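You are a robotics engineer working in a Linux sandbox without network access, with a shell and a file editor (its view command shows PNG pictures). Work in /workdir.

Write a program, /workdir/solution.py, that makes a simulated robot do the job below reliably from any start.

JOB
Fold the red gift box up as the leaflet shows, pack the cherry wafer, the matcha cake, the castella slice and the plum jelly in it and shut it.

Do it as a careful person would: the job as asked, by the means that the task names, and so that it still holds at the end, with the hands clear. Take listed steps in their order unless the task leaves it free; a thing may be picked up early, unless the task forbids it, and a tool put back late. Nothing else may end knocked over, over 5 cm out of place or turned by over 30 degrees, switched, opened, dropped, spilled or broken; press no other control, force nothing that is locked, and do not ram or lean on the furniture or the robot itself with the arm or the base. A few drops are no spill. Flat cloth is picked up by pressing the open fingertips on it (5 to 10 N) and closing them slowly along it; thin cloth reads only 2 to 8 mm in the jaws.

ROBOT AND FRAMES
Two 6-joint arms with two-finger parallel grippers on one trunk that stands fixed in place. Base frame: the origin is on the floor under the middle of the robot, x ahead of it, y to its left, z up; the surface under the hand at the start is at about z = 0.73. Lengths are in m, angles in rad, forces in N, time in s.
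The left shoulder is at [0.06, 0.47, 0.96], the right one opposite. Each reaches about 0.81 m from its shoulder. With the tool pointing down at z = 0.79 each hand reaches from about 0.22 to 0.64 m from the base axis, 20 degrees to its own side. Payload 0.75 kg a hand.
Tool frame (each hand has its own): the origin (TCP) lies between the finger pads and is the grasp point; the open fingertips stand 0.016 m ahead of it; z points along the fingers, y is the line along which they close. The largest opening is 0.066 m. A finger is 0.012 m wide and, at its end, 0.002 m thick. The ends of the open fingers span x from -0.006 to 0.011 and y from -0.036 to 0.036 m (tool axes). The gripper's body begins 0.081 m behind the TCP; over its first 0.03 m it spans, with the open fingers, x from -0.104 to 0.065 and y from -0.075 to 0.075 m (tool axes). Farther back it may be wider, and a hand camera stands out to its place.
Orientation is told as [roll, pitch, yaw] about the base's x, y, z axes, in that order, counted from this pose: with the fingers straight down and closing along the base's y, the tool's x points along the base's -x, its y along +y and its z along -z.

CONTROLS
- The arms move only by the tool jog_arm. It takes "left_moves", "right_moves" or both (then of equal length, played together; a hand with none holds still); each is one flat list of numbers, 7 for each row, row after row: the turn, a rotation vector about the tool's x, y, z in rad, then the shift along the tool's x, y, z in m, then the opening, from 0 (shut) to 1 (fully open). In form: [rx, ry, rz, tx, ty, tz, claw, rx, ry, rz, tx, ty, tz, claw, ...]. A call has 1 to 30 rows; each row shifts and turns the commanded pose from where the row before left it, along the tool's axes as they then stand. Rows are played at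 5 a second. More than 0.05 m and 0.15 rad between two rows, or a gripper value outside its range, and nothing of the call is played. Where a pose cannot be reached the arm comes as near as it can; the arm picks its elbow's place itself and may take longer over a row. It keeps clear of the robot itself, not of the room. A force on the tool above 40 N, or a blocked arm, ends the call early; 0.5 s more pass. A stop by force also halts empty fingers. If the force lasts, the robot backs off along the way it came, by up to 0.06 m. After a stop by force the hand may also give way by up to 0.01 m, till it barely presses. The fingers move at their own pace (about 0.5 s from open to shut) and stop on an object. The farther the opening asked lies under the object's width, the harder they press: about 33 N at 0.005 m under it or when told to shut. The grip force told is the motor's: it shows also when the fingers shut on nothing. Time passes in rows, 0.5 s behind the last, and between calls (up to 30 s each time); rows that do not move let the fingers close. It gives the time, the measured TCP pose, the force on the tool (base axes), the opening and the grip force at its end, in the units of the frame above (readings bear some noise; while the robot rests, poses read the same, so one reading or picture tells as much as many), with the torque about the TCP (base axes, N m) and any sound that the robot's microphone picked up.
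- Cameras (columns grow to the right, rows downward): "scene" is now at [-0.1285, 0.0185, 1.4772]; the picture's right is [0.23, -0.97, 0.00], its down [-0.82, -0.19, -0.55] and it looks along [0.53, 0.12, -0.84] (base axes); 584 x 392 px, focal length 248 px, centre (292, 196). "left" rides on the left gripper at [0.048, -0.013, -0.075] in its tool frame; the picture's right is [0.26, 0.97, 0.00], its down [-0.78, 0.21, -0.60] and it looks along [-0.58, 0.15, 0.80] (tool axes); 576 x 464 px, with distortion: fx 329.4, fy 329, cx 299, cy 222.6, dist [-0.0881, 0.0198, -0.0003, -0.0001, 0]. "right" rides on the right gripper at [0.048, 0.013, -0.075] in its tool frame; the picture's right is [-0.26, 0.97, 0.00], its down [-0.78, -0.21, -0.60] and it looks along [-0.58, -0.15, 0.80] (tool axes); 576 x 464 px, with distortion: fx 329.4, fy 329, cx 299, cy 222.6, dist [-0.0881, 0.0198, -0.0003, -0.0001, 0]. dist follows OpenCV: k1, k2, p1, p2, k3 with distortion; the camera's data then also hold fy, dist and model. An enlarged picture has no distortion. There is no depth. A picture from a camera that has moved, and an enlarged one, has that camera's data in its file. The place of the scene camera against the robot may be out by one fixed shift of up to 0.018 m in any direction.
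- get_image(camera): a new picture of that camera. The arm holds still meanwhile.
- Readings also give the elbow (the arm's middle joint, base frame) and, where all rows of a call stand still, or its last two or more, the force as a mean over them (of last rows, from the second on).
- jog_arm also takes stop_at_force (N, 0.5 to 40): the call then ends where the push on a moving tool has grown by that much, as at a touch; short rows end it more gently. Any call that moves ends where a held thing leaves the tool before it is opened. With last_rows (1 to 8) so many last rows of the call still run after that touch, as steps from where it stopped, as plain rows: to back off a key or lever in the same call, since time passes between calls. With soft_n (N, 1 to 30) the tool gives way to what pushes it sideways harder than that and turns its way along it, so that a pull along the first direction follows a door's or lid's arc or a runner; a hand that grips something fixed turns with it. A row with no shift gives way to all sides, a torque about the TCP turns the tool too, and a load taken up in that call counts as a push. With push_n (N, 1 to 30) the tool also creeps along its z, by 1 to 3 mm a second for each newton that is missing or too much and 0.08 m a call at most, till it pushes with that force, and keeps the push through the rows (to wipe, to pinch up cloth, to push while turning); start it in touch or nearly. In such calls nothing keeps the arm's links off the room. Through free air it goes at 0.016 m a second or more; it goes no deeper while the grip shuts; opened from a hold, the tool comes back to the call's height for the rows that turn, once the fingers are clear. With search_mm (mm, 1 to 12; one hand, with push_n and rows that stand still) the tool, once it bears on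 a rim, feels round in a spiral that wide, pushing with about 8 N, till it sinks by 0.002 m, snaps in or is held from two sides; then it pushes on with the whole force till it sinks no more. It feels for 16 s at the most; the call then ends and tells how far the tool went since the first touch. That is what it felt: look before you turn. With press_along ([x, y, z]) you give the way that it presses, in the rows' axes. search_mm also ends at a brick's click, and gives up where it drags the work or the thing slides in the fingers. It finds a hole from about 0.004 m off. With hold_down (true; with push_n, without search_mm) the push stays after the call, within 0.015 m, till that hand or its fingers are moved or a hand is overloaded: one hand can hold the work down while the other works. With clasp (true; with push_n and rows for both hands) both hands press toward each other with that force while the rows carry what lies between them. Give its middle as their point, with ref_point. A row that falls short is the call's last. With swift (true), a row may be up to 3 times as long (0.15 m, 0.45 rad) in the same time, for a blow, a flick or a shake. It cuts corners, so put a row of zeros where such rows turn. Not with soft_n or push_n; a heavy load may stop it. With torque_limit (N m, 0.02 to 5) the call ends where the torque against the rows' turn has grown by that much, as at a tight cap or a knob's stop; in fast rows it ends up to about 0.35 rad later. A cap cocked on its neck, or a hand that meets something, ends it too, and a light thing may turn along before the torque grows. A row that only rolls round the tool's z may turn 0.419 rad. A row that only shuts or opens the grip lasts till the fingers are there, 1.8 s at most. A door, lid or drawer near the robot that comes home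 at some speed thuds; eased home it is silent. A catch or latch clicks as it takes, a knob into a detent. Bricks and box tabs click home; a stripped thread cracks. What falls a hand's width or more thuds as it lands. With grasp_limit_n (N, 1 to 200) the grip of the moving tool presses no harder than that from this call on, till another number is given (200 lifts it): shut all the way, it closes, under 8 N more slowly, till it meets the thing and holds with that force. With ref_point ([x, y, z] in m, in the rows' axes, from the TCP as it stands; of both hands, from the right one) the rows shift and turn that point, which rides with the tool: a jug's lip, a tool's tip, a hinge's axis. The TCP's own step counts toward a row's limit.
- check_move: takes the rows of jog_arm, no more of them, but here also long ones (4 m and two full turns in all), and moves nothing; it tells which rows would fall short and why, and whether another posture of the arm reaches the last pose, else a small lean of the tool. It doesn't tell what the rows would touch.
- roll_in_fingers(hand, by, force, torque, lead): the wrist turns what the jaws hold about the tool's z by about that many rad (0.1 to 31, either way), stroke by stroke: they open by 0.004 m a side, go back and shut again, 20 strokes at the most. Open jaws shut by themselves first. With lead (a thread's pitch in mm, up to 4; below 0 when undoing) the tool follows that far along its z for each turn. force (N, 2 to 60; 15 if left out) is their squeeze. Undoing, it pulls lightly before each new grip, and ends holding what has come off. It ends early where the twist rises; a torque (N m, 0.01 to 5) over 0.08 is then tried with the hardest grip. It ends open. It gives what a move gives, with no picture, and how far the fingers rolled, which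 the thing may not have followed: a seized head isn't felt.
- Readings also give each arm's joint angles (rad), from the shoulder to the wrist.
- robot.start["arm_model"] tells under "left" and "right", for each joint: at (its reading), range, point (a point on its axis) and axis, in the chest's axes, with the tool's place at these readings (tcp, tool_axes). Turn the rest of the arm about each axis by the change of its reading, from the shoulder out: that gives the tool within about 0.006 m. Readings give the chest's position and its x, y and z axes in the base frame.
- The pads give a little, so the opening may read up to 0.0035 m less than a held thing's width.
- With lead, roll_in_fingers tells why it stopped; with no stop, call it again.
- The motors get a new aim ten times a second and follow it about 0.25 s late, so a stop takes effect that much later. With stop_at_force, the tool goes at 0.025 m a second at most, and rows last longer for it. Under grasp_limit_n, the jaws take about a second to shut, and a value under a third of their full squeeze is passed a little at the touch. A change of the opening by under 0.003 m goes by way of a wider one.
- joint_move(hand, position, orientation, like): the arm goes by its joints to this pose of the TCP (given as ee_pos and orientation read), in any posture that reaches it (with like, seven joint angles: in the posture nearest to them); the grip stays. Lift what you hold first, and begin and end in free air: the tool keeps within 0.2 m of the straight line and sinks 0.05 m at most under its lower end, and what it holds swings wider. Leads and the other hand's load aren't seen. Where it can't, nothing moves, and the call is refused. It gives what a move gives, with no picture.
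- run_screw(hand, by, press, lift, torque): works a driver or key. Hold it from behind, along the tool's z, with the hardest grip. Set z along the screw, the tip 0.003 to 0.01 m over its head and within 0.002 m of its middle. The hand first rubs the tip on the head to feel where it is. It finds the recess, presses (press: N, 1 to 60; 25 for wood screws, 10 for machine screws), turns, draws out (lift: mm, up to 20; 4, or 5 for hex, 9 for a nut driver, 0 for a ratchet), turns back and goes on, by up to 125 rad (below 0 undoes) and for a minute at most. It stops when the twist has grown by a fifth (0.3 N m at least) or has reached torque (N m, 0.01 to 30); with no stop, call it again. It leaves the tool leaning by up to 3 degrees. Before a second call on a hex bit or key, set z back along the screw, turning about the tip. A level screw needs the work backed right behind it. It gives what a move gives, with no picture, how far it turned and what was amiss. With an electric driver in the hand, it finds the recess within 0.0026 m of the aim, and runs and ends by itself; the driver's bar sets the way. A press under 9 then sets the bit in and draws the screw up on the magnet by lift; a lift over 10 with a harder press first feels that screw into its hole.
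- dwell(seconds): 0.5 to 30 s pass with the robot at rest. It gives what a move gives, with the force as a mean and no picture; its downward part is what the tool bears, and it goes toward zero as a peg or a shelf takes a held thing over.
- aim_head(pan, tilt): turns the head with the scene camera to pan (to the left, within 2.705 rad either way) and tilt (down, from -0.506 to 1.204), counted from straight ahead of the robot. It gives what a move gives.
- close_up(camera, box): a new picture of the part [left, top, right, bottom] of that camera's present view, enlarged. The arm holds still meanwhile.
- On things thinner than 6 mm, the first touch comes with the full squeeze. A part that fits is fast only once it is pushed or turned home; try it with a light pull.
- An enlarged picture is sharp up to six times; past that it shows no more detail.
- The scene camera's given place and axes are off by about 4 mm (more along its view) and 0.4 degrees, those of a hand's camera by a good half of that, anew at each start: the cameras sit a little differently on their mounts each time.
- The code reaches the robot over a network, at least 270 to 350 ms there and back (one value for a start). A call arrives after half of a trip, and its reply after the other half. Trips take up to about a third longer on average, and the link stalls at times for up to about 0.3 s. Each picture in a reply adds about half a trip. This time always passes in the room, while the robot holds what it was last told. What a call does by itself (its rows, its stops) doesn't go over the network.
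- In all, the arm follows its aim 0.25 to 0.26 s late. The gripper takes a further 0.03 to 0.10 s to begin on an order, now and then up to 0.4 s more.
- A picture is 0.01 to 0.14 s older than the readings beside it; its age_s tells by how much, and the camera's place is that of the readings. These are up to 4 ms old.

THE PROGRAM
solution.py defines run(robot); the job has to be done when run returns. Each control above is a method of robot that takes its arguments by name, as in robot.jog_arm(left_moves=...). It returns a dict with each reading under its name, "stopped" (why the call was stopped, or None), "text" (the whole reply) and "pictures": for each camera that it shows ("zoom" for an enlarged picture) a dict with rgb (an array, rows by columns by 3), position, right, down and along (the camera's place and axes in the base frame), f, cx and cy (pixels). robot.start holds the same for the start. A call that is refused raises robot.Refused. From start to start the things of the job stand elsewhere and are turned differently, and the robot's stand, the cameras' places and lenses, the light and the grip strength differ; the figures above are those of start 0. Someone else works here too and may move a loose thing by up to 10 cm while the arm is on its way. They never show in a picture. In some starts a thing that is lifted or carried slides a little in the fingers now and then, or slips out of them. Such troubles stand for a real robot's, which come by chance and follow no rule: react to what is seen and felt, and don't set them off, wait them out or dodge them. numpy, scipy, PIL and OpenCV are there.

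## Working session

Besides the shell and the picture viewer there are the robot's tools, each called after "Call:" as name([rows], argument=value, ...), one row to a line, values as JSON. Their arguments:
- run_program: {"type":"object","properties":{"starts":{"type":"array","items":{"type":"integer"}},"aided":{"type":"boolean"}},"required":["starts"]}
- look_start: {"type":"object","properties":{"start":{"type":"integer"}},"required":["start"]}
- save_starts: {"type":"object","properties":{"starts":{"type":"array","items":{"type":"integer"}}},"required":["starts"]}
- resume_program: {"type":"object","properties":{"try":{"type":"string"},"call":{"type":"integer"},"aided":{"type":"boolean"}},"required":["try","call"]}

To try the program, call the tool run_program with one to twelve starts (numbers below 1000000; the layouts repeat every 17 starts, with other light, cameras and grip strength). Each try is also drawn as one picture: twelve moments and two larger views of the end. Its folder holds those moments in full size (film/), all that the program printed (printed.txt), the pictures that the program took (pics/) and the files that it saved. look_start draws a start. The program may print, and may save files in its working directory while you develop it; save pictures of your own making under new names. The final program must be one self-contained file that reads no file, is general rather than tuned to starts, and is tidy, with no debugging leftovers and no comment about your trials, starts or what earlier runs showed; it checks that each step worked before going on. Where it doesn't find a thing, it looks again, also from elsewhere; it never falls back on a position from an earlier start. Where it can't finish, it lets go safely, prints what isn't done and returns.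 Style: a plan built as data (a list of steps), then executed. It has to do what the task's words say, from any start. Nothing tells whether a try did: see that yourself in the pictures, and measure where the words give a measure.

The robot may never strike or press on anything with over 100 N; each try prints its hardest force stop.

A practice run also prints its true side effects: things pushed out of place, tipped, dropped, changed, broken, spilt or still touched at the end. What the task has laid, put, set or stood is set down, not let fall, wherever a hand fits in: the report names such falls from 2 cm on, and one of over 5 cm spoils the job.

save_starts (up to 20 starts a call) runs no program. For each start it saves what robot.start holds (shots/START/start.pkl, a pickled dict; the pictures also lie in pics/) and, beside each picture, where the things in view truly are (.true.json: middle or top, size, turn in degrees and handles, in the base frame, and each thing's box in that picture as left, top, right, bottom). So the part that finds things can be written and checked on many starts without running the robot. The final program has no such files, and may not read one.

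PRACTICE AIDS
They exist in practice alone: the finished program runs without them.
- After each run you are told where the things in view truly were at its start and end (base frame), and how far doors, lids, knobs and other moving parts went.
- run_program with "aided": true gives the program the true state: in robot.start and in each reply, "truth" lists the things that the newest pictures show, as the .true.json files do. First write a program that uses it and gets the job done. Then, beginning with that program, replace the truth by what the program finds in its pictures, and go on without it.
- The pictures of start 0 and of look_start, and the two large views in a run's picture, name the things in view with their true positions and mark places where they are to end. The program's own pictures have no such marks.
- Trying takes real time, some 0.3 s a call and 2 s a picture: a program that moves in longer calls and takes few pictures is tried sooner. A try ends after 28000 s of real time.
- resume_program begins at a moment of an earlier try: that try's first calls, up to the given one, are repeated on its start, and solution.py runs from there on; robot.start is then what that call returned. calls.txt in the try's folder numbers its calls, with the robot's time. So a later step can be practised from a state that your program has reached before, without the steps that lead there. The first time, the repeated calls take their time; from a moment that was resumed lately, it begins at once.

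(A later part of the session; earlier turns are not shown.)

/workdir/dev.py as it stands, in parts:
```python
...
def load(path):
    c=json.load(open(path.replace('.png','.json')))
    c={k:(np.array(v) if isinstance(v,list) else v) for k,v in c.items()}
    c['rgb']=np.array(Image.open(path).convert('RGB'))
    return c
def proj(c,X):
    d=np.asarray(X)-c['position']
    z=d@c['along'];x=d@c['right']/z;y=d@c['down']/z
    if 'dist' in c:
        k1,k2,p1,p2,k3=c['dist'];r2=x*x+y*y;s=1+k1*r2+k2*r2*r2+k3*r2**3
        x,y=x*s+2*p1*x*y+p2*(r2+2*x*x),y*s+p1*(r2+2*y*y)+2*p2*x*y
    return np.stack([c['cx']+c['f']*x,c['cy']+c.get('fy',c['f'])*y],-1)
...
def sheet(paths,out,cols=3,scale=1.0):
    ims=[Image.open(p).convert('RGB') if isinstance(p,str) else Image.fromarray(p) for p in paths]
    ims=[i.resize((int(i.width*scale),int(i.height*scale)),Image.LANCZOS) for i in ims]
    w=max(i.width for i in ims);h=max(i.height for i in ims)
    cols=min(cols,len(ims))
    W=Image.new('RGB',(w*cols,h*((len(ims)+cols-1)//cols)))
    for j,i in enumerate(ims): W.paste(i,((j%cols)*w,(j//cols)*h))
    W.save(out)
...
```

View /workdir/pics/s.png

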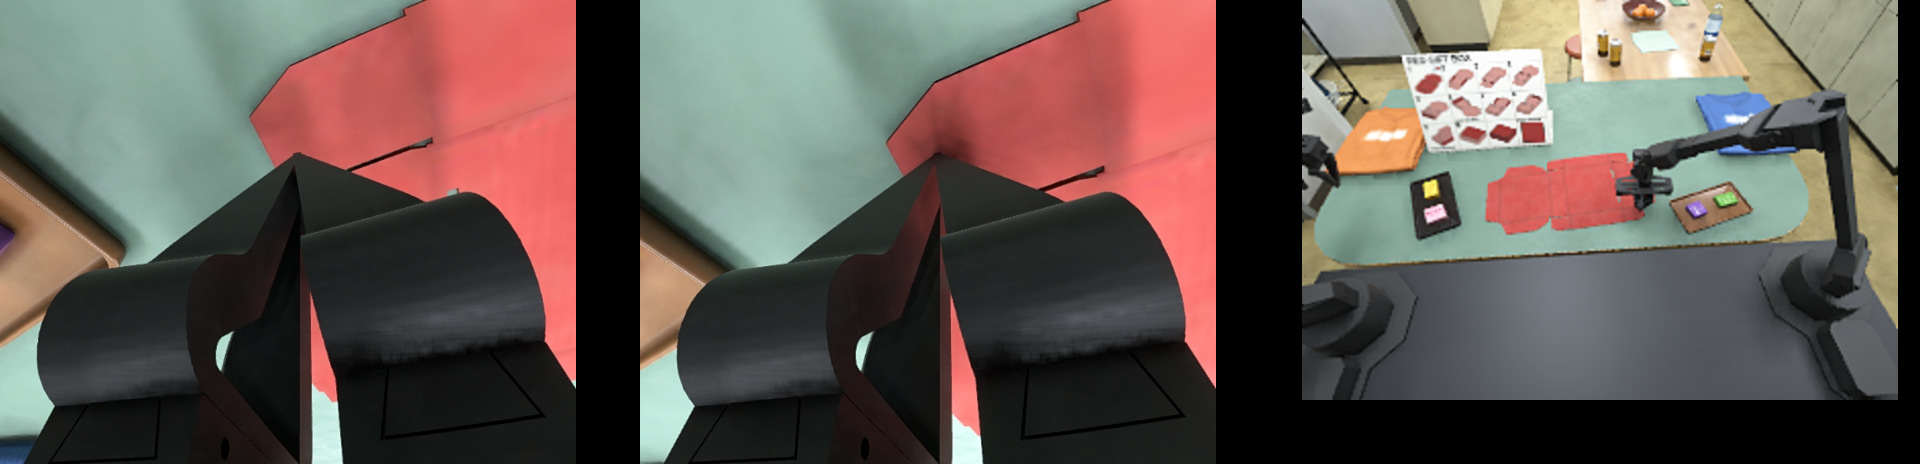

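```bash
cd /workdir; cat > kin.py <<'E'
import numpy as np
from scipy.spatial.transform import Rotation as Rot
R0=np.diag([-1.,1,-1])
def rot(v): return Rot.from_rotvec(v).as_matrix()
def rotvec(R): return Rot.from_matrix(R).as_rotvec()
def unit(v): v=np.asarray(v,float); return v/np.linalg.norm(v)
def pose(r,h): return np.array(r[h+'_ee_pos']),Rot.from_euler('xyz',r[h+'_orientation']).as_matrix()@R0
def euler(R): return [float(a) for a in Rot.from_matrix(R@R0).as_euler('xyz')]
def frame(z,y):
    z=unit(z);y=unit(np.asarray(y,float)-z*(z@np.asarray(y,float)));return np.stack([np.cross(y,z),y,z],1)
def rod(a,t):
    K=np.array([[0,-a[2],a[1]],[a[2],0,-a[0]],[-a[1],a[0],0]])
    return np.eye(3)+np.sin(t)*K+(1-np.cos(t))*K@K
J6=[0,1,3,4,5,6]
class Chain:
    def __init__(s,start,h):
        m=start['arm_model'][h];c=np.array(start['chest position'])
        s.at=np.array(m['at'])[J6];s.range=np.array(m['range'])[J6]
        s.pt=np.array(m['point'])[J6]+c;s.ax=np.array([unit(a) for a in np.array(m['axis'])[J6]])
        s.p=np.array(m['tcp'])+c;s.R=Rot.from_matrix(np.array(m['tool_axes']).T).as_matrix()
    def fk(s,q,full=False):
        R=np.eye(3);t=np.zeros(3);P=[];A=[]
        for a,p,d in zip(s.ax,s.pt,q-s.at):
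            P.append(R@p+t);A.append(R@a)
            Q=rod(a,d);t=t+R@(p-Q@p);R=R@Q
        p=R@s.p+t
        if not full: return p,R@s.R
        P=np.array(P);A=np.array(A)
        return p,R@s.R,np.vstack([np.cross(A,p-P).T,A.T]),P
    def ik(s,p,R,q,n=40):
        q=np.array(q,float)
        for i in range(n):
            p1,R1,J,_=s.fk(q,True)
            e=np.r_[p-p1,0.2*rotvec(R@R1.T)]
            if np.abs(e).max()<1e-5: break
            J=J*np.array([1,1,1,.2,.2,.2])[:,None]
            d=J.T@np.linalg.solve(J@J.T+1e-5*np.eye(6),e)
            q=np.clip(q+d*min(1,0.4/np.abs(d).max()),s.range[:,0],s.range[:,1])
        return q,np.linalg.norm(e)
def joints(r,h): return np.array(r[h+'_joint angles'])[J6]
E
cat > solution.py <<'E'
import sys,pickle;sys.path.insert(0,'/workdir')
from kin import *
def run(robot):
    log=[]
    def snap(tag,r,cam,box=None):
        s=robot.get_image(camera=cam) if box is None else robot.close_up(camera=cam,box=box)
        log.append((tag,{k:v for k,v in r.items()},s));return s
    def jm(h,p,R):
        try: return robot.joint_move(hand=h,position=[float(a) for a in p],orientation=euler(R))
        except robot.Refused as e: print('refused',p,e)
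    r=jm('left',[0.3,0.55,1.0],R0)
    robot.aim_head(pan=-0.1,tilt=0.85)
    sc=robot.get_image(camera='scene')['pictures']['scene']
    def px(X):
        d=np.array(X)-sc['position']
        return sc['cx']+sc['f']*d@sc['right']/(d@sc['along']),sc['cy']+sc['f']*d@sc['down']/(d@sc['along'])
    P=np.array([0.35,-0.02,0.95]);view=unit(P-sc['position']);z=unit(np.cross(view,[-1,0,0.5]));z*=np.sign(z[1])
    for g in (1.,0.):
      for y in (np.cross(z,view),view):
        R=frame(z,y)
        r=jm('right',P,R) or jm('right',P,frame(z,-y))
        r=robot.jog_arm(right_moves=[0,0,0,0,0,0,g])
        u,v=px(P-0.08*z);snap('shape',r,'scene',[int(u-66),int(v-44),int(u+66),int(v+44)])
    r=robot.jog_arm(right_moves=[0,0,0,0,0,0,1.])
    rng=np.random.default_rng(0)
    for h,sg in(('right',-1),('left',1)):
        for i in range(14):
            P=np.array([0.40,0.05+sg*0.08,0.85])+rng.uniform(-1,1,3)*[0.06,0.08,0.03]
            z=unit([rng.uniform(-0.2,0.8),-sg*rng.uniform(0,0.9),-1])
            a=rng.uniform(-1.6,1.6)
            r=jm(h,P,frame(z,[np.sin(a),np.cos(a),0]))
            if r: snap(h,r,h)
        jm(h,[0.3,sg*0.55,1.0],R0)
    pickle.dump((robot.start,log),open('log.pkl','wb'))
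E
```

```text
(no output)
```

Call:
run_program(starts=[6,10], aided=true)

```text
start 6: the program ran to its end; ended at 107 s after 74 calls; force stops 0; side effects: none; picture: runs/004_start6/film.png
truly, at the start (base frame, m): red gift box middle [0.454, -0.016, 0.731], turned 5.0 degrees; cherry wafer middle [0.376, 0.439, 0.743], turned -66.0 degrees; red gift box inside top [0.454, -0.014, 0.733], turned 5.0 degrees; matcha cake middle [0.369, -0.412, 0.743], turned 13.0 degrees; castella slice middle [0.469, 0.476, 0.743], turned -71.0 degrees; plum jelly middle [0.341, -0.316, 0.743], turned 22.0 degrees; red gift box left front ear middle [0.349, -0.134, 0.731], turned to -0.0 degrees (shut 90.0, open 0.0); red gift box left side middle [0.339, -0.027, 0.731], turned to 0.0 degrees (shut 90.0, open 0.0); red gift box left lid wing middle [0.329, 0.183, 0.731], turned to 0.0 degrees (shut 90.0, open 0.0); red gift box front wall middle [0.464, -0.121, 0.731], turned to -0.0 degrees (shut 90.0, open 0.0); red gift box lid middle [0.434, 0.19, 0.731], turned to 0.0 degrees (shut 90.0, open 0.0); red gift box wall top middle [0.466, -0.148, 0.731], turned to -0.0 degrees (shut 90.0, open 0.0); red gift box inner wall middle [0.469, -0.175, 0.731], turned to 0.0 degrees (shut 90.0, open 0.0); red gift box lid flap middle [0.425, 0.285, 0.731], turned to 0.0 degrees (shut 90.0, open 0.0); red gift box left back ear middle [0.329, 0.078, 0.731], turned to 0.0 degrees (shut 90.0, open 0.0); red gift box back wall middle [0.444, 0.09, 0.731], turned to -0.0 degrees (shut 90.0, open 0.0)
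truly, at the end (base frame, m): red gift box middle [0.454, -0.016, 0.731], turned 5.0 degrees; cherry wafer middle [0.376, 0.439, 0.743], turned -66.0 degrees; red gift box inside top [0.454, -0.014, 0.733], turned 5.0 degrees; matcha cake middle [0.369, -0.412, 0.743], turned 13.0 degrees; castella slice middle [0.469, 0.476, 0.743], turned -71.0 degrees; plum jelly middle [0.341, -0.316, 0.743], turned 22.0 degrees; black sweets tray middle [0.423, 0.458, 0.737], turned -69.0 degrees; brown sweets tray middle [0.355, -0.364, 0.737], turned 17.0 degrees; red gift box lid flap middle [0.425, 0.285, 0.731], turned to 0.0 degrees (shut 90.0, open 0.0)
truly, parts that move: red gift box left front ear turns from 90 (shut) to 0 (open) degrees: -0 at the start, -0 to -0 on the way, -0 at the end; red gift box left side turns from 90 (shut) to 0 (open) degrees: 0 at the start, 0 to 0 on the way, 0 at the end; red gift box left lid wing turns from 90 (shut) to 0 (open) degrees: 0 at the start, 0 to 0 on the way, 0 at the end; red gift box front wall turns from 90 (shut) to 0 (open) degrees: -0 at the start, -0 to -0 on the way, -0 at the end; red gift box lid turns from 90 (shut) to 0 (open) degrees: 0 at the start, 0 to 0 on the way, 0 at the end; red gift box wall top turns from 90 (shut) to 0 (open) degrees: -0 at the start, -0 to -0 on the way, -0 at the end; red gift box inner wall turns from 90 (shut) to 0 (open) degrees: 0 at the start, 0 to 0 on the way, 0 at the end; red gift box lid flap turns from 90 (shut) to 0 (open) degrees: 0 at the start, 0 to 0 on the way, 0 at the end

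start 10: the program ran to its end; ended at 107 s after 74 calls; force stops 0; side effects: none; picture: runs/004_start10/film.png
truly, at the start (base frame, m): red gift box middle [0.446, -0.025, 0.731], turned -3.0 degrees; cherry wafer middle [0.512, 0.417, 0.743], turned 68.0 degrees; red gift box inside top [0.446, -0.024, 0.733], turned -3.0 degrees; matcha cake middle [0.345, -0.326, 0.743], turned -107.0 degrees; castella slice middle [0.422, 0.459, 0.743], turned 63.0 degrees; plum jelly middle [0.443, -0.348, 0.743], turned -98.0 degrees; red gift box left front ear middle [0.324, -0.126, 0.731], turned to -0.0 degrees (shut 90.0, open 0.0); red gift box wall top middle [0.438, -0.158, 0.731], turned to -0.0 degrees (shut 90.0, open 0.0); red gift box inner wall middle [0.436, -0.185, 0.731], turned to 0.0 degrees (shut 90.0, open 0.0); red gift box front wall middle [0.439, -0.131, 0.731], turned to -0.0 degrees (shut 90.0, open 0.0); red gift box left lid wing middle [0.353, 0.19, 0.731], turned to 0.0 degrees (shut 90.0, open 0.0); red gift box left side middle [0.33, -0.018, 0.731], turned to 0.0 degrees (shut 90.0, open 0.0); red gift box lid middle [0.458, 0.181, 0.731], turned to 0.0 degrees (shut 90.0, open 0.0); red gift box left back ear middle [0.337, 0.087, 0.731], turned to 0.0 degrees (shut 90.0, open 0.0); red gift box lid flap middle [0.464, 0.276, 0.731], turned to 0.0 degrees (shut 90.0, open 0.0); brown sweets tray middle [0.394, -0.337, 0.737], turned -103.0 degrees
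truly, at the end (base frame, m): red gift box middle [0.446, -0.025, 0.731], turned -3.0 degrees; cherry wafer middle [0.512, 0.417, 0.743], turned 68.0 degrees; red gift box inside top [0.446, -0.024, 0.733], turned -3.0 degrees; matcha cake middle [0.345, -0.326, 0.743], turned -107.0 degrees; castella slice middle [0.422, 0.459, 0.743], turned 63.0 degrees; plum jelly middle [0.443, -0.348, 0.743], turned -98.0 degrees; black sweets tray middle [0.467, 0.438, 0.737], turned 65.0 degrees; brown sweets tray middle [0.394, -0.337, 0.737], turned -103.0 degrees; red gift box lid flap middle [0.464, 0.276, 0.731], turned to 0.0 degrees (shut 90.0, open 0.0)
truly, parts that move: red gift box left front ear turns from 90 (shut) to 0 (open) degrees: -0 at the start, -0 to -0 on the way, -0 at the end; red gift box wall top turns from 90 (shut) to 0 (open) degrees: -0 at the start, -0 to -0 on the way, -0 at the end; red gift box inner wall turns from 90 (shut) to 0 (open) degrees: 0 at the start, 0 to 0 on the way, 0 at the end; red gift box front wall turns from 90 (shut) to 0 (open) degrees: -0 at the start, -0 to -0 on the way, -0 at the end; red gift box left lid wing turns from 90 (shut) to 0 (open) degrees: 0 at the start, 0 to 0 on the way, 0 at the end; red gift box left side turns from 90 (shut) to 0 (open) degrees: 0 at the start, 0 to 0 on the way, 0 at the end; red gift box lid turns from 90 (shut) to 0 (open) degrees: 0 at the start, 0 to 0 on the way, 0 at the end; red gift box left back ear turns from 90 (shut) to 0 (open) degrees: 0 at the start, 0 to 0 on the way, 0 at the end
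```

```bash
cd /workdir; ls runs; python3 dev.py 2 1.5 runs/004*/pics/*zoom.png
```

```text
002_start6
003_start6
004_start10
004_start6
```

View /workdir/pics/s.png

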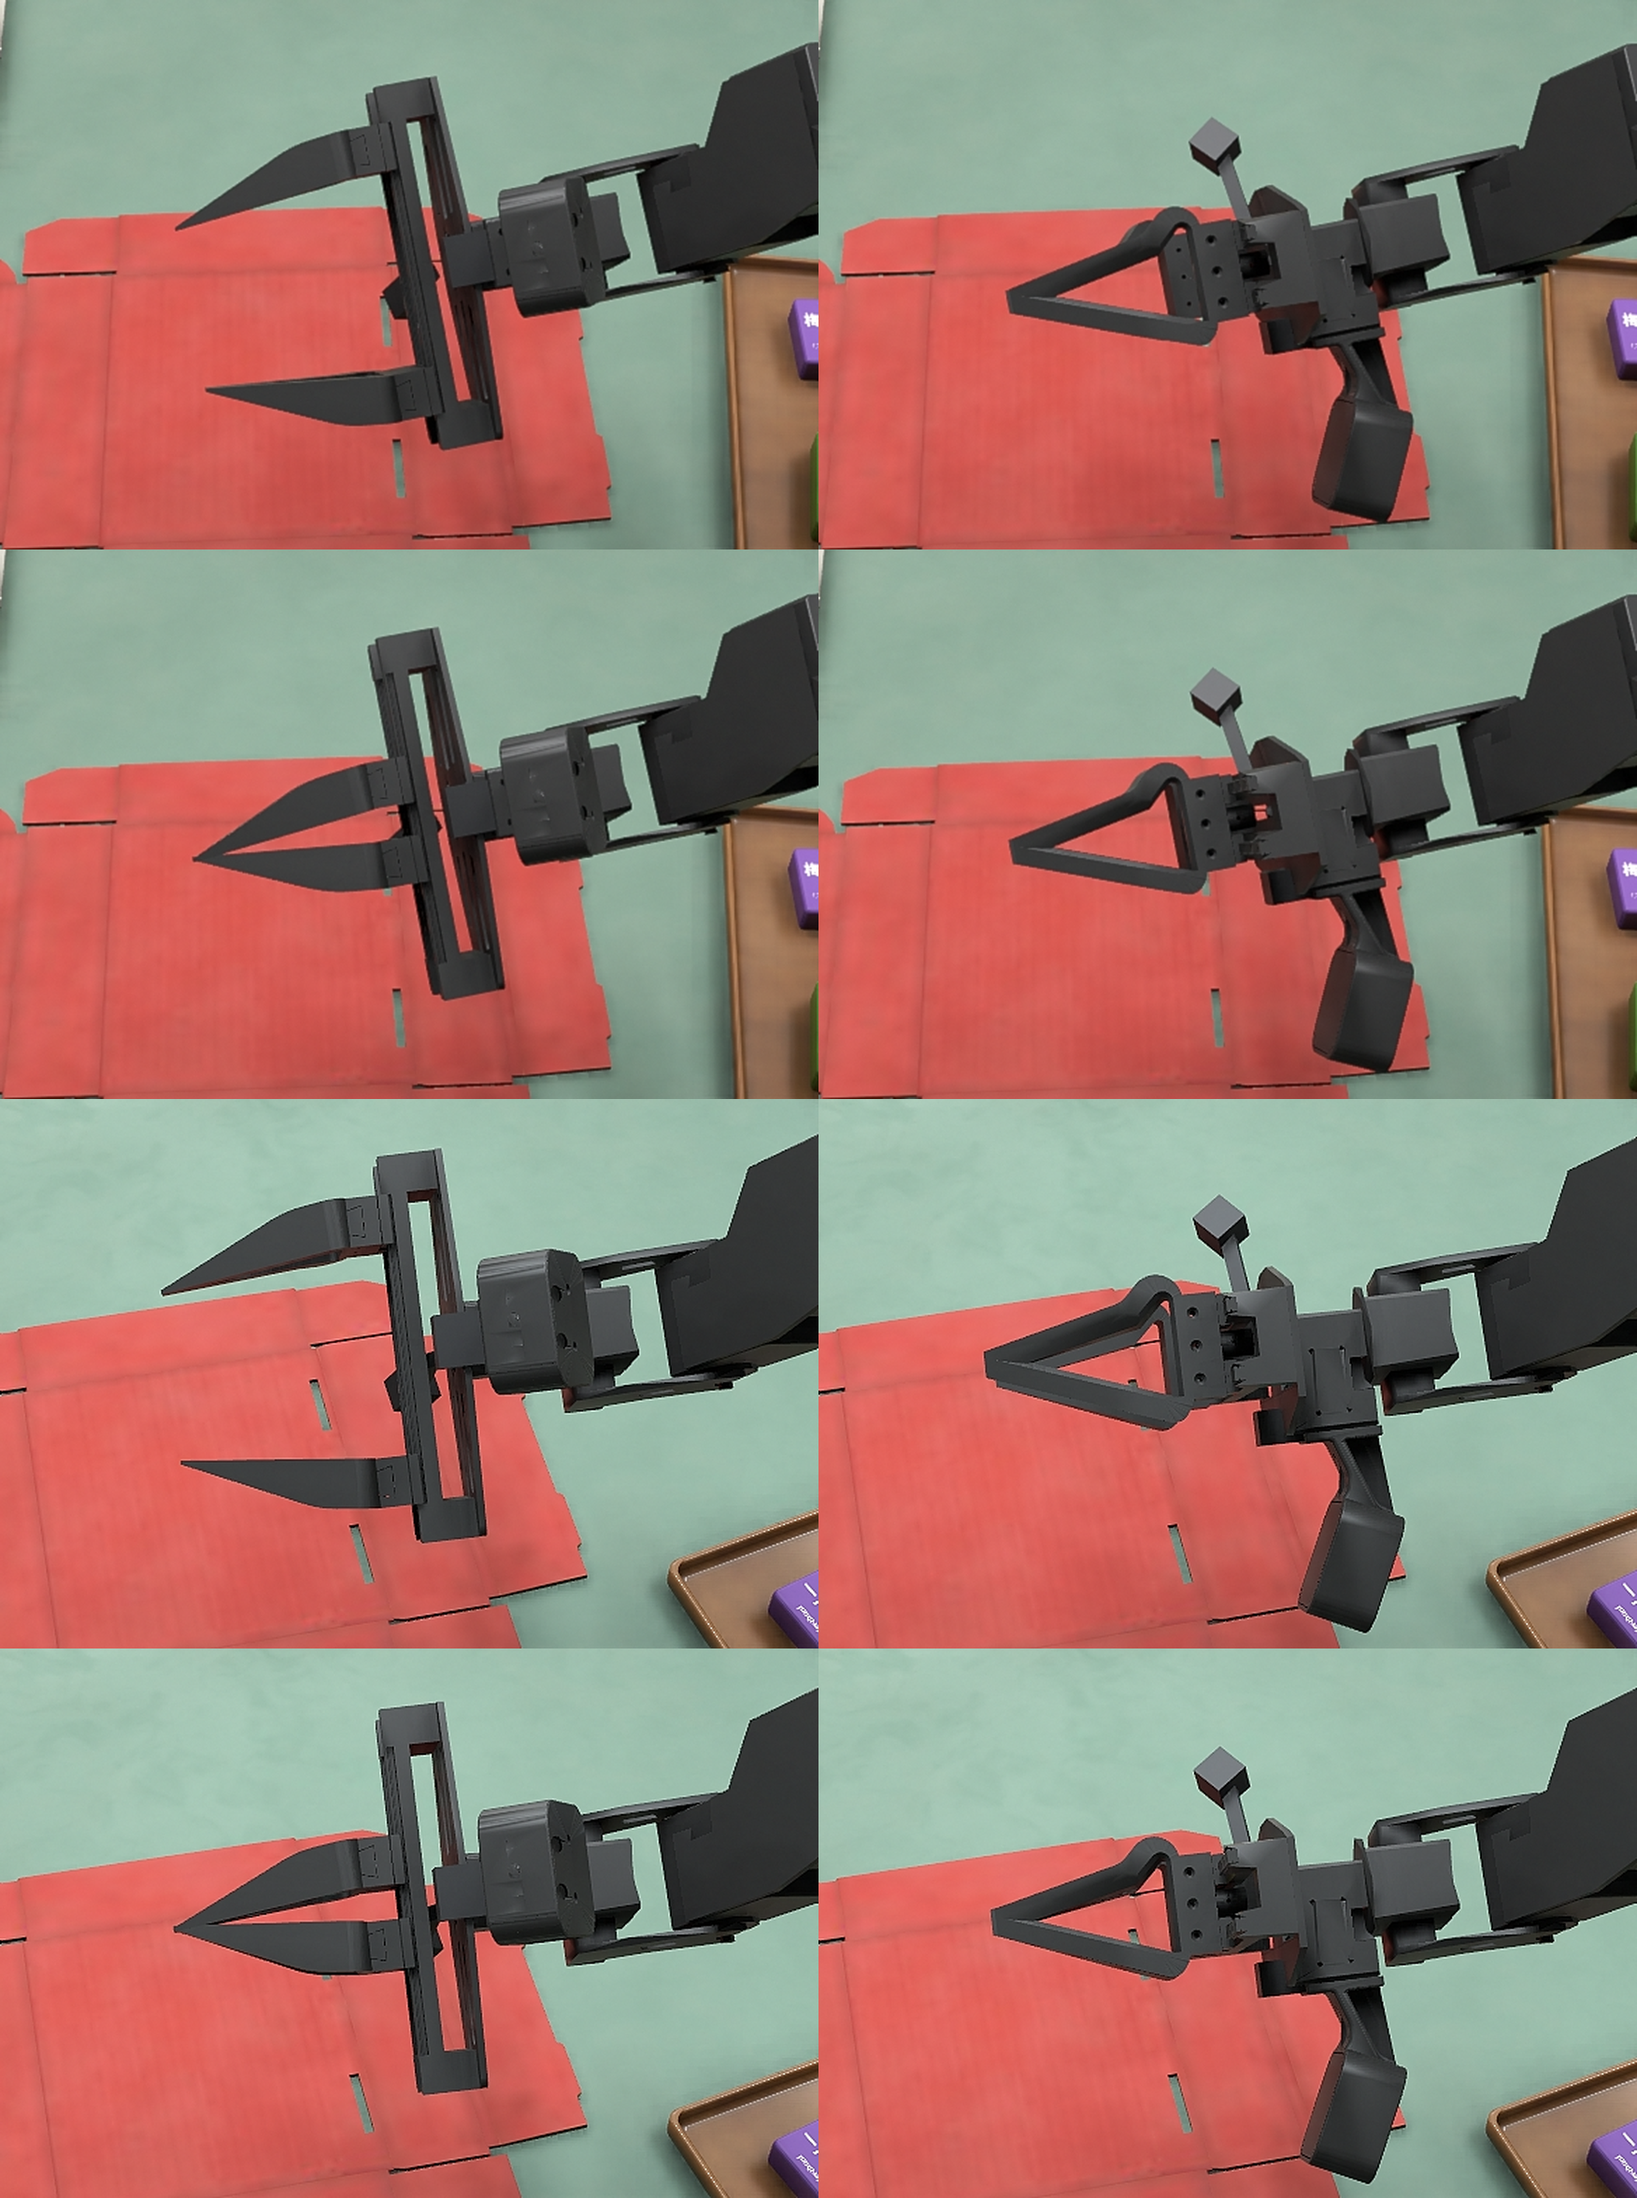

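```bash
cd /workdir; python3 dev.py 7 0.45 $(ls runs/004_start6/pics/*_{right,left}.png | grep -v 000_)
```

```text
(no output)
```

View /workdir/pics/s.png

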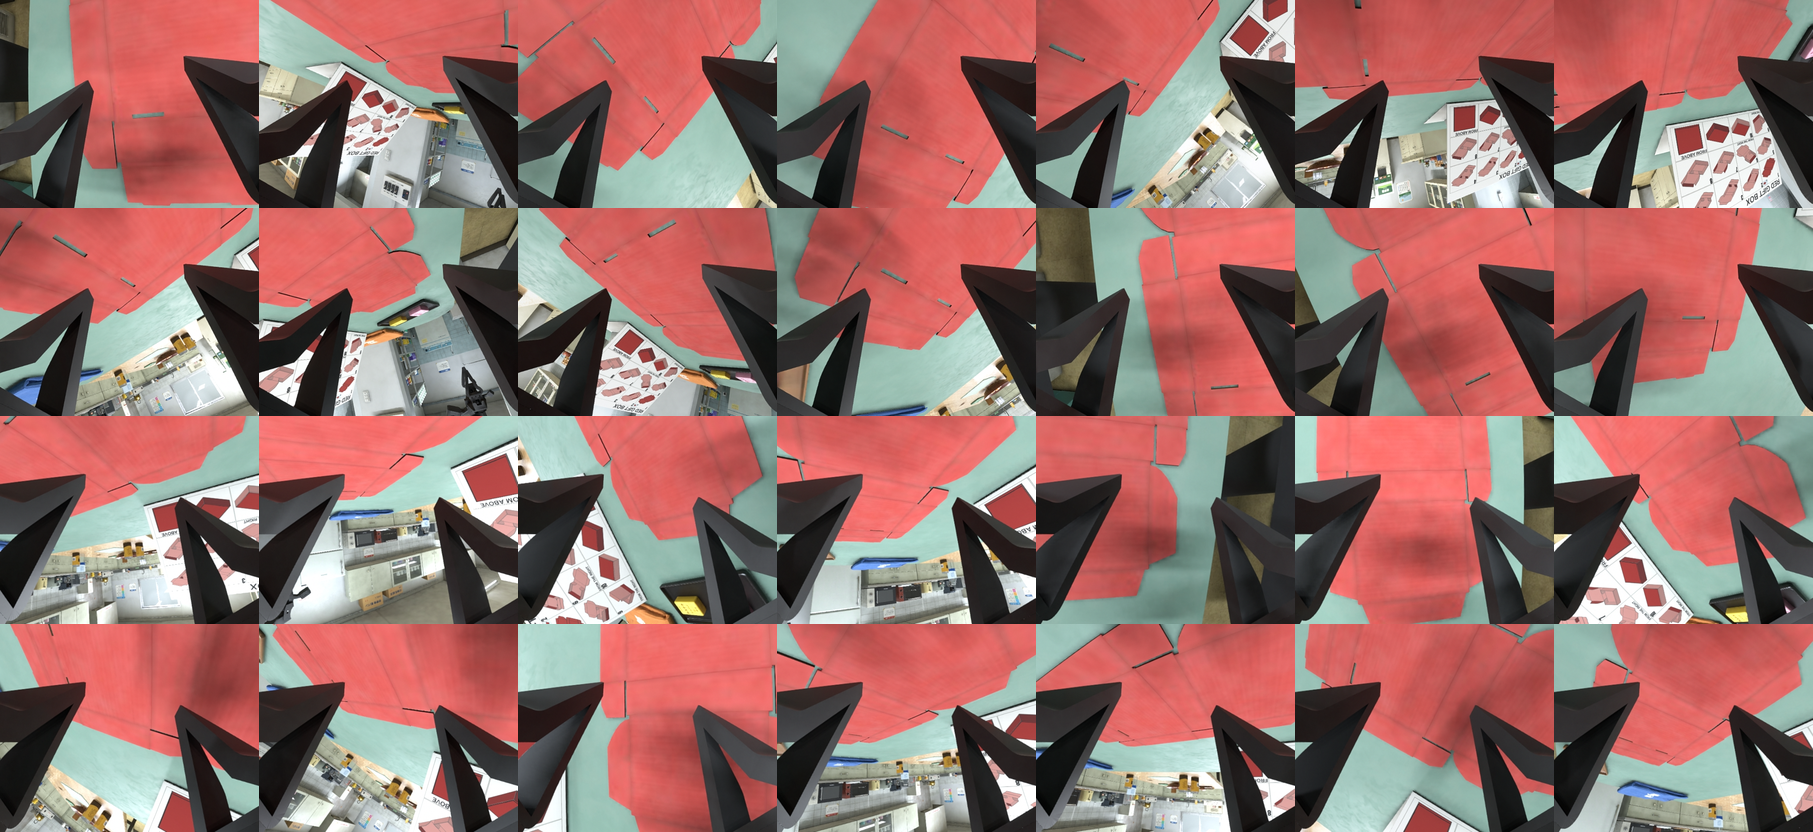

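```bash
cd /workdir; cat > fit0.py <<'E'
import pickle,sys,numpy as np,cv2
from dev import *
from kin import *
from scipy.optimize import least_squares
from scipy.ndimage import map_coordinates
# half outline (u>=0), from flap end to inner wall end
HALF=np.array([(71,323),(83,283.5),(88,283.5),(88,276.5),(127.5,261),(127.5,180),(118,164),(107,149),(99,141),(93.5,137.5),(88,137),(88,130),(92.5,130),(92.5,81),
(95.5,79),(95.5,134),(129,134),(138,114),(138,79),(140,79),(140,-79),(138,-79),(138,-118),(129,-138),(95.5,-138),(95.5,-79),(92.5,-81),(92.5,-130),(89,-130),(87,-183.5),(68,-183.5),(66,-186.5),(34,-186.5),(32,-183.5)],float)
SLOT=np.array([(32,-72.5),(68.5,-72.5),(68.5,-77.5),(32,-77.5)],float)
def segs(H,S):
    P=np.vstack([H,H[::-1]*[-1,1]]);out=[(P[i],P[(i+1)%len(P)]) for i in range(len(P))]
    S1=S[::-1];S2=S*[-1,1]
    for Q in(S1,S2): out+=[(Q[i],Q[(i+1)%4]) for i in range(4)]
    return np.array(out)
SG=segs(HALF,SLOT)
IDX=[];FR=[]
for i,(a,b) in enumerate(SG):
    L=np.linalg.norm(b-a)
    if L<4.5: continue
    n=max(1,int(L/5))
    for f in (np.arange(n)+.5)/n: IDX.append(i);FR.append(f)
IDX=np.array(IDX);FR=np.array(FR)[:,None]
def pts(H,S):
    sg=segs(H,S)[IDX];d=sg[:,1]-sg[:,0];P=sg[:,0]+FR*d
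    d/=np.linalg.norm(d,axis=1)[:,None]
    return P/1000,np.stack([-d[:,1],d[:,0]],1)
def world(P,box):
    c,s=np.cos(box[2]),np.sin(box[2])
    return np.stack([box[0]+c*P[:,0]-s*P[:,1],box[1]+s*P[:,0]+c*P[:,1],0*P[:,0]+0.733],1)
def moved(c,x):
    R=rot(x[3:]);c=dict(c);c['position']=c['position']+x[:3]
    for k in('right','down','along'): c[k]=R@c[k]
    return c
def redness(rgb):
    f=rgb.astype(np.float32);return f[...,0]-np.maximum(f[...,1],f[...,2])
def match(c,x,box,H,S,w):
    P,N=pts(H,S);cm=moved(c,x);X=world(P,box)
    p=proj(cm,X);T=np.stack([N[:,1],-N[:,0]],1)
    t=proj(cm,world(P+T*1e-3,box))-p;t/=np.linalg.norm(t,axis=1)[:,None]
    n=np.stack([-t[:,1],t[:,0]],1);o=proj(cm,world(P+N*1e-3,box))-p;n*=np.sign((n*o).sum(1))[:,None]
    s=np.arange(-w-3,w+3.1,0.5)
    Q=p[:,None]+s[None,:,None]*n[:,None]-0.5
    pr=map_coordinates(c['red'],[Q[...,1],Q[...,0]],order=1,cval=np.nan)
    g=np.nan_to_num(pr[:,:-4]-pr[:,4:]);ss=s[2:-2]
    k=np.argmax(g*(1-0.3*np.abs(ss)/w),1);i=np.arange(len(k))
    kk=np.clip(k[:,None]+np.arange(-3,4),0,len(ss)-1);ww=np.maximum(g[i[:,None],kk],0)**2+1e-9
    off=(ww*ss[kk]).sum(1)/ww.sum(1)
    d=(X-cm['position']);zz=d@cm['along'];ok=(g[i,k]>30)&(zz>0.6*np.linalg.norm(d,axis=1))
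    q=p+off[:,None]*n;qi=np.clip(q.astype(int),0,[c['red'].shape[1]-1,c['red'].shape[0]-1])
    ok&=~c['mask'][qi[:,1],qi[:,0]]
    return np.where(ok)[0],q[ok],n[ok]
def res(c,x,box,H,S,m):
    P,N=pts(H,S);return ((proj(moved(c,x),world(P[m[0]],box))-m[1])*m[2]).sum(1)
def fitcam(c,box,H,S,x=None,ws=(40,30,20,12,6,3,3)):
    x=np.zeros(6) if x is None else x
    for w in ws:
        m=match(c,x,box,H,S,w)
        r=least_squares(lambda x:np.r_[res(c,x,box,H,S,m),x[:3]/0.03,x[3:]/0.15],x,loss='cauchy',f_scale=max(0.5,w/6),x_scale=[.01]*3+[.03]*3)
        x=r.x
    e=res(c,x,box,H,S,m)
    return x,m,e,np.sqrt(np.diag(np.linalg.inv(r.jac.T@r.jac)))*0.5
def boxpose(T):
    T={t['name']:t for t in T};b=T['red gift box'];
    K={'lid':(0,206.4),'inner wall':(0,-160.2),'lid flap':(0,302.2),'front wall':(0,-106),'back wall':(0,105.7),'wall top':(0,-133.2),'left side':(-115.7,0),'left lid wing':(-105.4,209.4),'left front ear':(-115.7,-107.6),'left back ear':(-115.4,105.2)}
    P=[(0,0)]+[K[k] for k in K if 'red gift box '+k in T];X=[b['centre']]+[T['red gift box '+k]['centre'] for k in K if 'red gift box '+k in T]
    return least_squares(lambda b:(world(np.array(P)/1000,b)-X)[:,:2].ravel(),[*b['centre'][:2],np.radians(b['yaw'])]).x
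def loadrun(d):
    st,log=pickle.load(open(d+'/log.pkl','rb'));box=boxpose(st['truth']);V=[]
    for h in('right','left'):
        L=[(r,s['pictures'][h]) for t,r,s in log if t==h]
        mx=np.max([c['rgb'].min(2) for r,c in L],0);mask=cv2.dilate((mx<75).astype(np.uint8),np.ones((11,11)))>0
        for r,c in L:
            c=dict(c,red=cv2.GaussianBlur(redness(c['rgb']),(0,0),0.7),mask=mask);V.append(dict(h=h,r=r,c=c,box=box,st=st,run=d))
    return V
if __name__=='__main__':
    V=loadrun('runs/004_start6')+loadrun('runs/004_start10');ims=[]
    for v in V:
        v['x'],v['m'],e,sd=fitcam(v['c'],v['box'],HALF,SLOT)
        p,R=pose(v['r'],v['h']);tip=p+R@[0,0,.016];c=v['c']
        dt=rot(v['x'][3:])@(tip-c['position'])+c['position']+v['x'][:3]-tip
        print(v['h'],len(e),round(np.median(abs(e)),2),'tip',np.round(dt*1000,1),'rot',np.round(np.degrees(v['x'][3:]),1),'tool',np.round(np.degrees(R.T@v['x'][3:]),1),'sd',np.round(sd[:3].max()*1000,1),np.round(np.degrees(sd[3:].max()),2))
        im=c['rgb'].copy()
        for q in proj(moved(c,v['x']),world(pts(HALF,SLOT)[0],v['box'])):
            if abs(q).max()<2000: cv2.circle(im,tuple(q.astype(int)),2,(0,0,255),-1)
        ims.append(im)
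    sheet(ims[:28],'pics/s.png',7,0.45)
    pickle.dump(V,open('V.pkl','wb'))
E
time python3 fit0.py
```

```text
right 106 0.13 tip [ 2.3 -1.5  1.7] rot [ 0.2  0.7 -3.1] tool [-1.3  0.5  2.8] sd 0.8 0.18
right 141 0.07 tip [-0.6 -4.2 -1.8] rot [ 1.5  1.4 -1.9] tool [-0.1 -0.2  2.8] sd 0.6 0.1
right 178 0.16 tip [ 2.4 -3.6  1.6] rot [ 0.5  1.1 -3. ] tool [-0.9 -0.7  3. ] sd 0.3 0.09
right 96 0.11 tip [ 1.8 -2.5  0.9] rot [ 0.5  0.9 -3. ] tool [-1.  -0.2  3.1] sd 0.3 0.1
right 111 0.09 tip [-1.7 -4.  -3.5] rot [ 1.7  1.2 -1.7] tool [-0.3  0.2  2.7] sd 0.9 0.17
right 90 0.08 tip [ 0.3 -4.9 -1.9] rot [ 1.7  0.6 -2. ] tool [-0.3 -0.6  2.6] sd 0.6 0.13
right 116 0.1 tip [ 0.6 -2.8 -1.5] rot [ 1.2  0.8 -2.3] tool [-0.6 -0.7  2.6] sd 0.7 0.1
right 136 0.17 tip [-3.  -3.5 -3.4] rot [ 1.5  0.9 -2. ] tool [0.  0.6 2.7] sd 0.3 0.07
right 163 0.1 tip [-2.4 -5.  -2.8] rot [-0.   2.3 -1.9] tool [-0.7  0.2  2.9] sd 0.3 0.05
right 185 0.07 tip [-1.2 -4.2 -2.1] rot [ 1.6  1.  -2. ] tool [-0.6 -0.2  2.7] sd 0.3 0.07
right 143 0.18 tip [-1.7 -2.6 -1.7] rot [ 1.3  0.5 -2.6] tool [-0.4  0.1  2.9] sd 0.3 0.08
right 117 0.14 tip [-0.2  0.9 -0.5] rot [ 0.1  0.4 -2.5] tool [-0.9  0.2  2.4] sd 0.9 0.26
right 120 0.19 tip [-0.8 -0.8  0.1] rot [ 1.1  0.4 -2.5] tool [-0.8  0.7  2.5] sd 0.4 0.09
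right 104 0.11 tip [ 0.6 -1.6  0.3] rot [ 1.2  1.  -2.6] tool [-0.4  0.3  3. ] sd 0.8 0.16
left 115 0.06 tip [-8.1  5.  -2.1] rot [-0.8  1.3 -1.6] tool [2.1 0.2 0.7] sd 1.6 0.24
left 126 0.05 tip [1.4 7.  8. ] rot [-1.4 -1.6  0.1] tool [-1.1 -1.7  0.2] sd 1.9 0.27
left 138 0.06 tip [-6.8 -0.5  3.3] rot [-1.3 -0.3 -1. ] tool [1.2 1.2 0.2] sd 0.8 0.16
left 177 0.06 tip [3.2 7.4 5.9] rot [-0.9 -2.1  0.3] tool [-1.8 -1.4  0.2] sd 0.3 0.06
left 106 0.07 tip [ 5.  -1.4  5.9] rot [-1.9 -2.7  0.8] tool [2.8 1.7 1. ] sd 0.9 0.21
left 126 0.09 tip [ 4.1 -0.8  8.9] rot [-2.3 -3.1  0.8] tool [3.2 1.8 1.5] sd 0.6 0.13
left 156 0.06 tip [-5.1 -2.   3.7] rot [-2.1 -0.3 -1.3] tool [1.7 1.7 0.6] sd 0.3 0.07
left 95 0.04 tip [4.  4.7 6. ] rot [-2.2 -1.7 -0.1] tool [ 1.9 -1.9  0.7] sd 0.6 0.1
left 119 0.07 tip [6.8 9.2 3.9] rot [-0.5 -2.4  1. ] tool [-0.8 -2.5  0.5] sd 0.8 0.12
left 117 0.11 tip [7.5 8.2 7.8] rot [-0.6 -1.4  1.3] tool [ 1.9 -0.2 -0.4] sd 0.6 0.15
left 156 0.07 tip [-8.8  6.2  0.2] rot [-0.3  1.3 -0.8] tool [1.5 0.3 0.2] sd 0.4 0.08
left 149 0.05 tip [-5.5  1.4  1.2] rot [-1.4  0.4 -1. ] tool [ 1.7 -0.5  0.3] sd 0.4 0.06
left 156 0.13 tip [ 0.5 -1.9  8. ] rot [-3.6 -0.6 -0.8] tool [3.4 0.7 1.5] sd 0.6 0.14
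left 183 0.08 tip [1.2 1.6 4.9] rot [-2.3 -1.4 -0.6] tool [-0.2 -2.6  0.7] sd 0.3 0.06
right 93 0.13 tip [-7.4 -1.2 -4.2] rot [-3.   1.1  3.1] tool [ 3.3 -2.7 -1.4] sd 0.5 0.12
right 136 0.06 tip [ 4.  -2.4 -4.9] rot [-3.4 -1.4  0.7] tool [ 0.8  2.3 -2.8] sd 0.8 0.13
right 137 0.14 tip [-8.1 -1.6 -5.1] rot [-2.6  1.6  3.3] tool [ 3.3  2.6 -1.6] sd 0.5 0.11
right 101 0.16 tip [-7.6 -3.1 -5.4] rot [-3.2  0.7  3.1] tool [ 4.  0. -2.] sd 0.4 0.13
right 113 0.12 tip [ 3.6 -0.8 -3.2] rot [-3.2 -1.5  0.6] tool [ 1.8 -1.4 -2.8] sd 0.5 0.13
right 89 0.56 tip [-61.2  42.6 -67.5] rot [ -8.8 -21.1 -16.9] tool [ 25.5 -12.5   2.6] sd 26.2 3.95
right 149 0.11 tip [-1.8 -5.7 -7.3] rot [-3.8 -0.3  1.5] tool [ 2.6  2.5 -1.9] sd 0.3 0.06
right 127 0.15 tip [ 5.2 -2.1  0.4] rot [-3.2 -1.7  0.6] tool [ 1.8 -2.1 -2.5] sd 0.3 0.07
right 163 0.1 tip [12.   3.2 -3.7] rot [-0.8 -3.3  0.5] tool [ 2.5  0.5 -2.3] sd 0.3 0.05
right 191 0.09 tip [ 7.9 -4.6  0.5] rot [-3.3 -1.6  0.9] tool [ 1.7  2.  -2.6] sd 0.3 0.06
right 139 0.16 tip [ 0.8 -3.4 -2.7] rot [-3.7 -0.5  1.3] tool [ 2.6 -1.5 -2.6] sd 0.3 0.07
right 136 0.13 tip [-3.9 -3.4 -6.9] rot [-4.  -0.5  2.4] tool [ 1.4 -4.  -1.9] sd 0.6 0.14
right 128 0.2 tip [-3.  -2.2 -6.2] rot [-3.7 -0.7  1.8] tool [ 0.2 -3.3 -2.5] sd 0.3 0.07
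right 136 0.15 tip [-2.1 -1.3 -5.7] rot [-3.8  0.5  1.6] tool [ 3.  -2.  -2.1] sd 0.4 0.08
left 94 0.05 tip [-1.1 -0.4 -0.2] rot [ 0.3 -0.3 -2.1] tool [ 0.7 -0.7  1.9] sd 1.5 0.24
left 139 0.07 tip [-0.5 -1.8  2.1] rot [ 0.5 -1.1 -1.2] tool [ 0.  -0.3  1.6] sd 0.6 0.11
left 131 0.06 tip [-2.  -2.1 -0. ] rot [ 0.4 -1.  -1.6] tool [0.6 0.1 1.9] sd 0.7 0.13
left 183 0.08 tip [-0.1 -1.1  0.9] rot [ 0.  -0.9 -1.8] tool [-0.2 -0.5  1.9] sd 0.3 0.06
left 96 0.08 tip [-2.2 -2.7  0. ] rot [-0.2 -1.3 -1.6] tool [ 0.3 -0.1  2. ] sd 1.4 0.4
left 160 0.14 tip [-2.6 -1.9  1.2] rot [-0.5 -1.7 -1.5] tool [0.5 0.1 2.3] sd 0.6 0.11
left 140 0.05 tip [-2.8 -1.8  0.9] rot [-0.  -0.6 -2. ] tool [0.6 0.4 2. ] sd 0.5 0.11
left 109 0.07 tip [-0.5 -0.8  0.3] rot [-0.5 -1.  -1.8] tool [ 0.6 -0.2  2.1] sd 0.5 0.09
left 120 0.06 tip [-0.1 -0.8  0.6] rot [-0.1 -1.4 -1.5] tool [ 0.2 -0.5  2. ] sd 1.0 0.13
left 123 0.11 tip [ 0.1 -1.2  2.5] rot [ 0.  -0.6 -1.5] tool [-0.2  0.5  1.5] sd 0.6 0.14
left 149 0.07 tip [-1.4 -1.6  0.5] rot [ 0.4 -0.5 -1.7] tool [ 0.3 -0.4  1.8] sd 0.5 0.1
left 150 0.05 tip [-1.7 -2.4 -0.2] rot [ 0.1 -0.6 -1.8] tool [ 0.4 -0.5  1.8] sd 0.4 0.07
left 153 0.17 tip [-1.5 -1.8  1.6] rot [-0.7 -0.5 -1.7] tool [0.4 0.1 1.9] sd 0.6 0.13
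left 169 0.07 tip [-0.4 -1.   0.9] rot [-0.4 -0.6 -1.9] tool [ 0.1 -0.6  2. ] sd 0.3 0.06/workdir/fit0.py:49: RuntimeWarning: invalid value encountered in cast
  q=p+off[:,None]*n;qi=np.clip(q.astype(int),0,[c['red'].shape[1]-1,c['red'].shape[0]-1])

real	0m21.785s
user	0m20.400s
sys	0m1.126s
```

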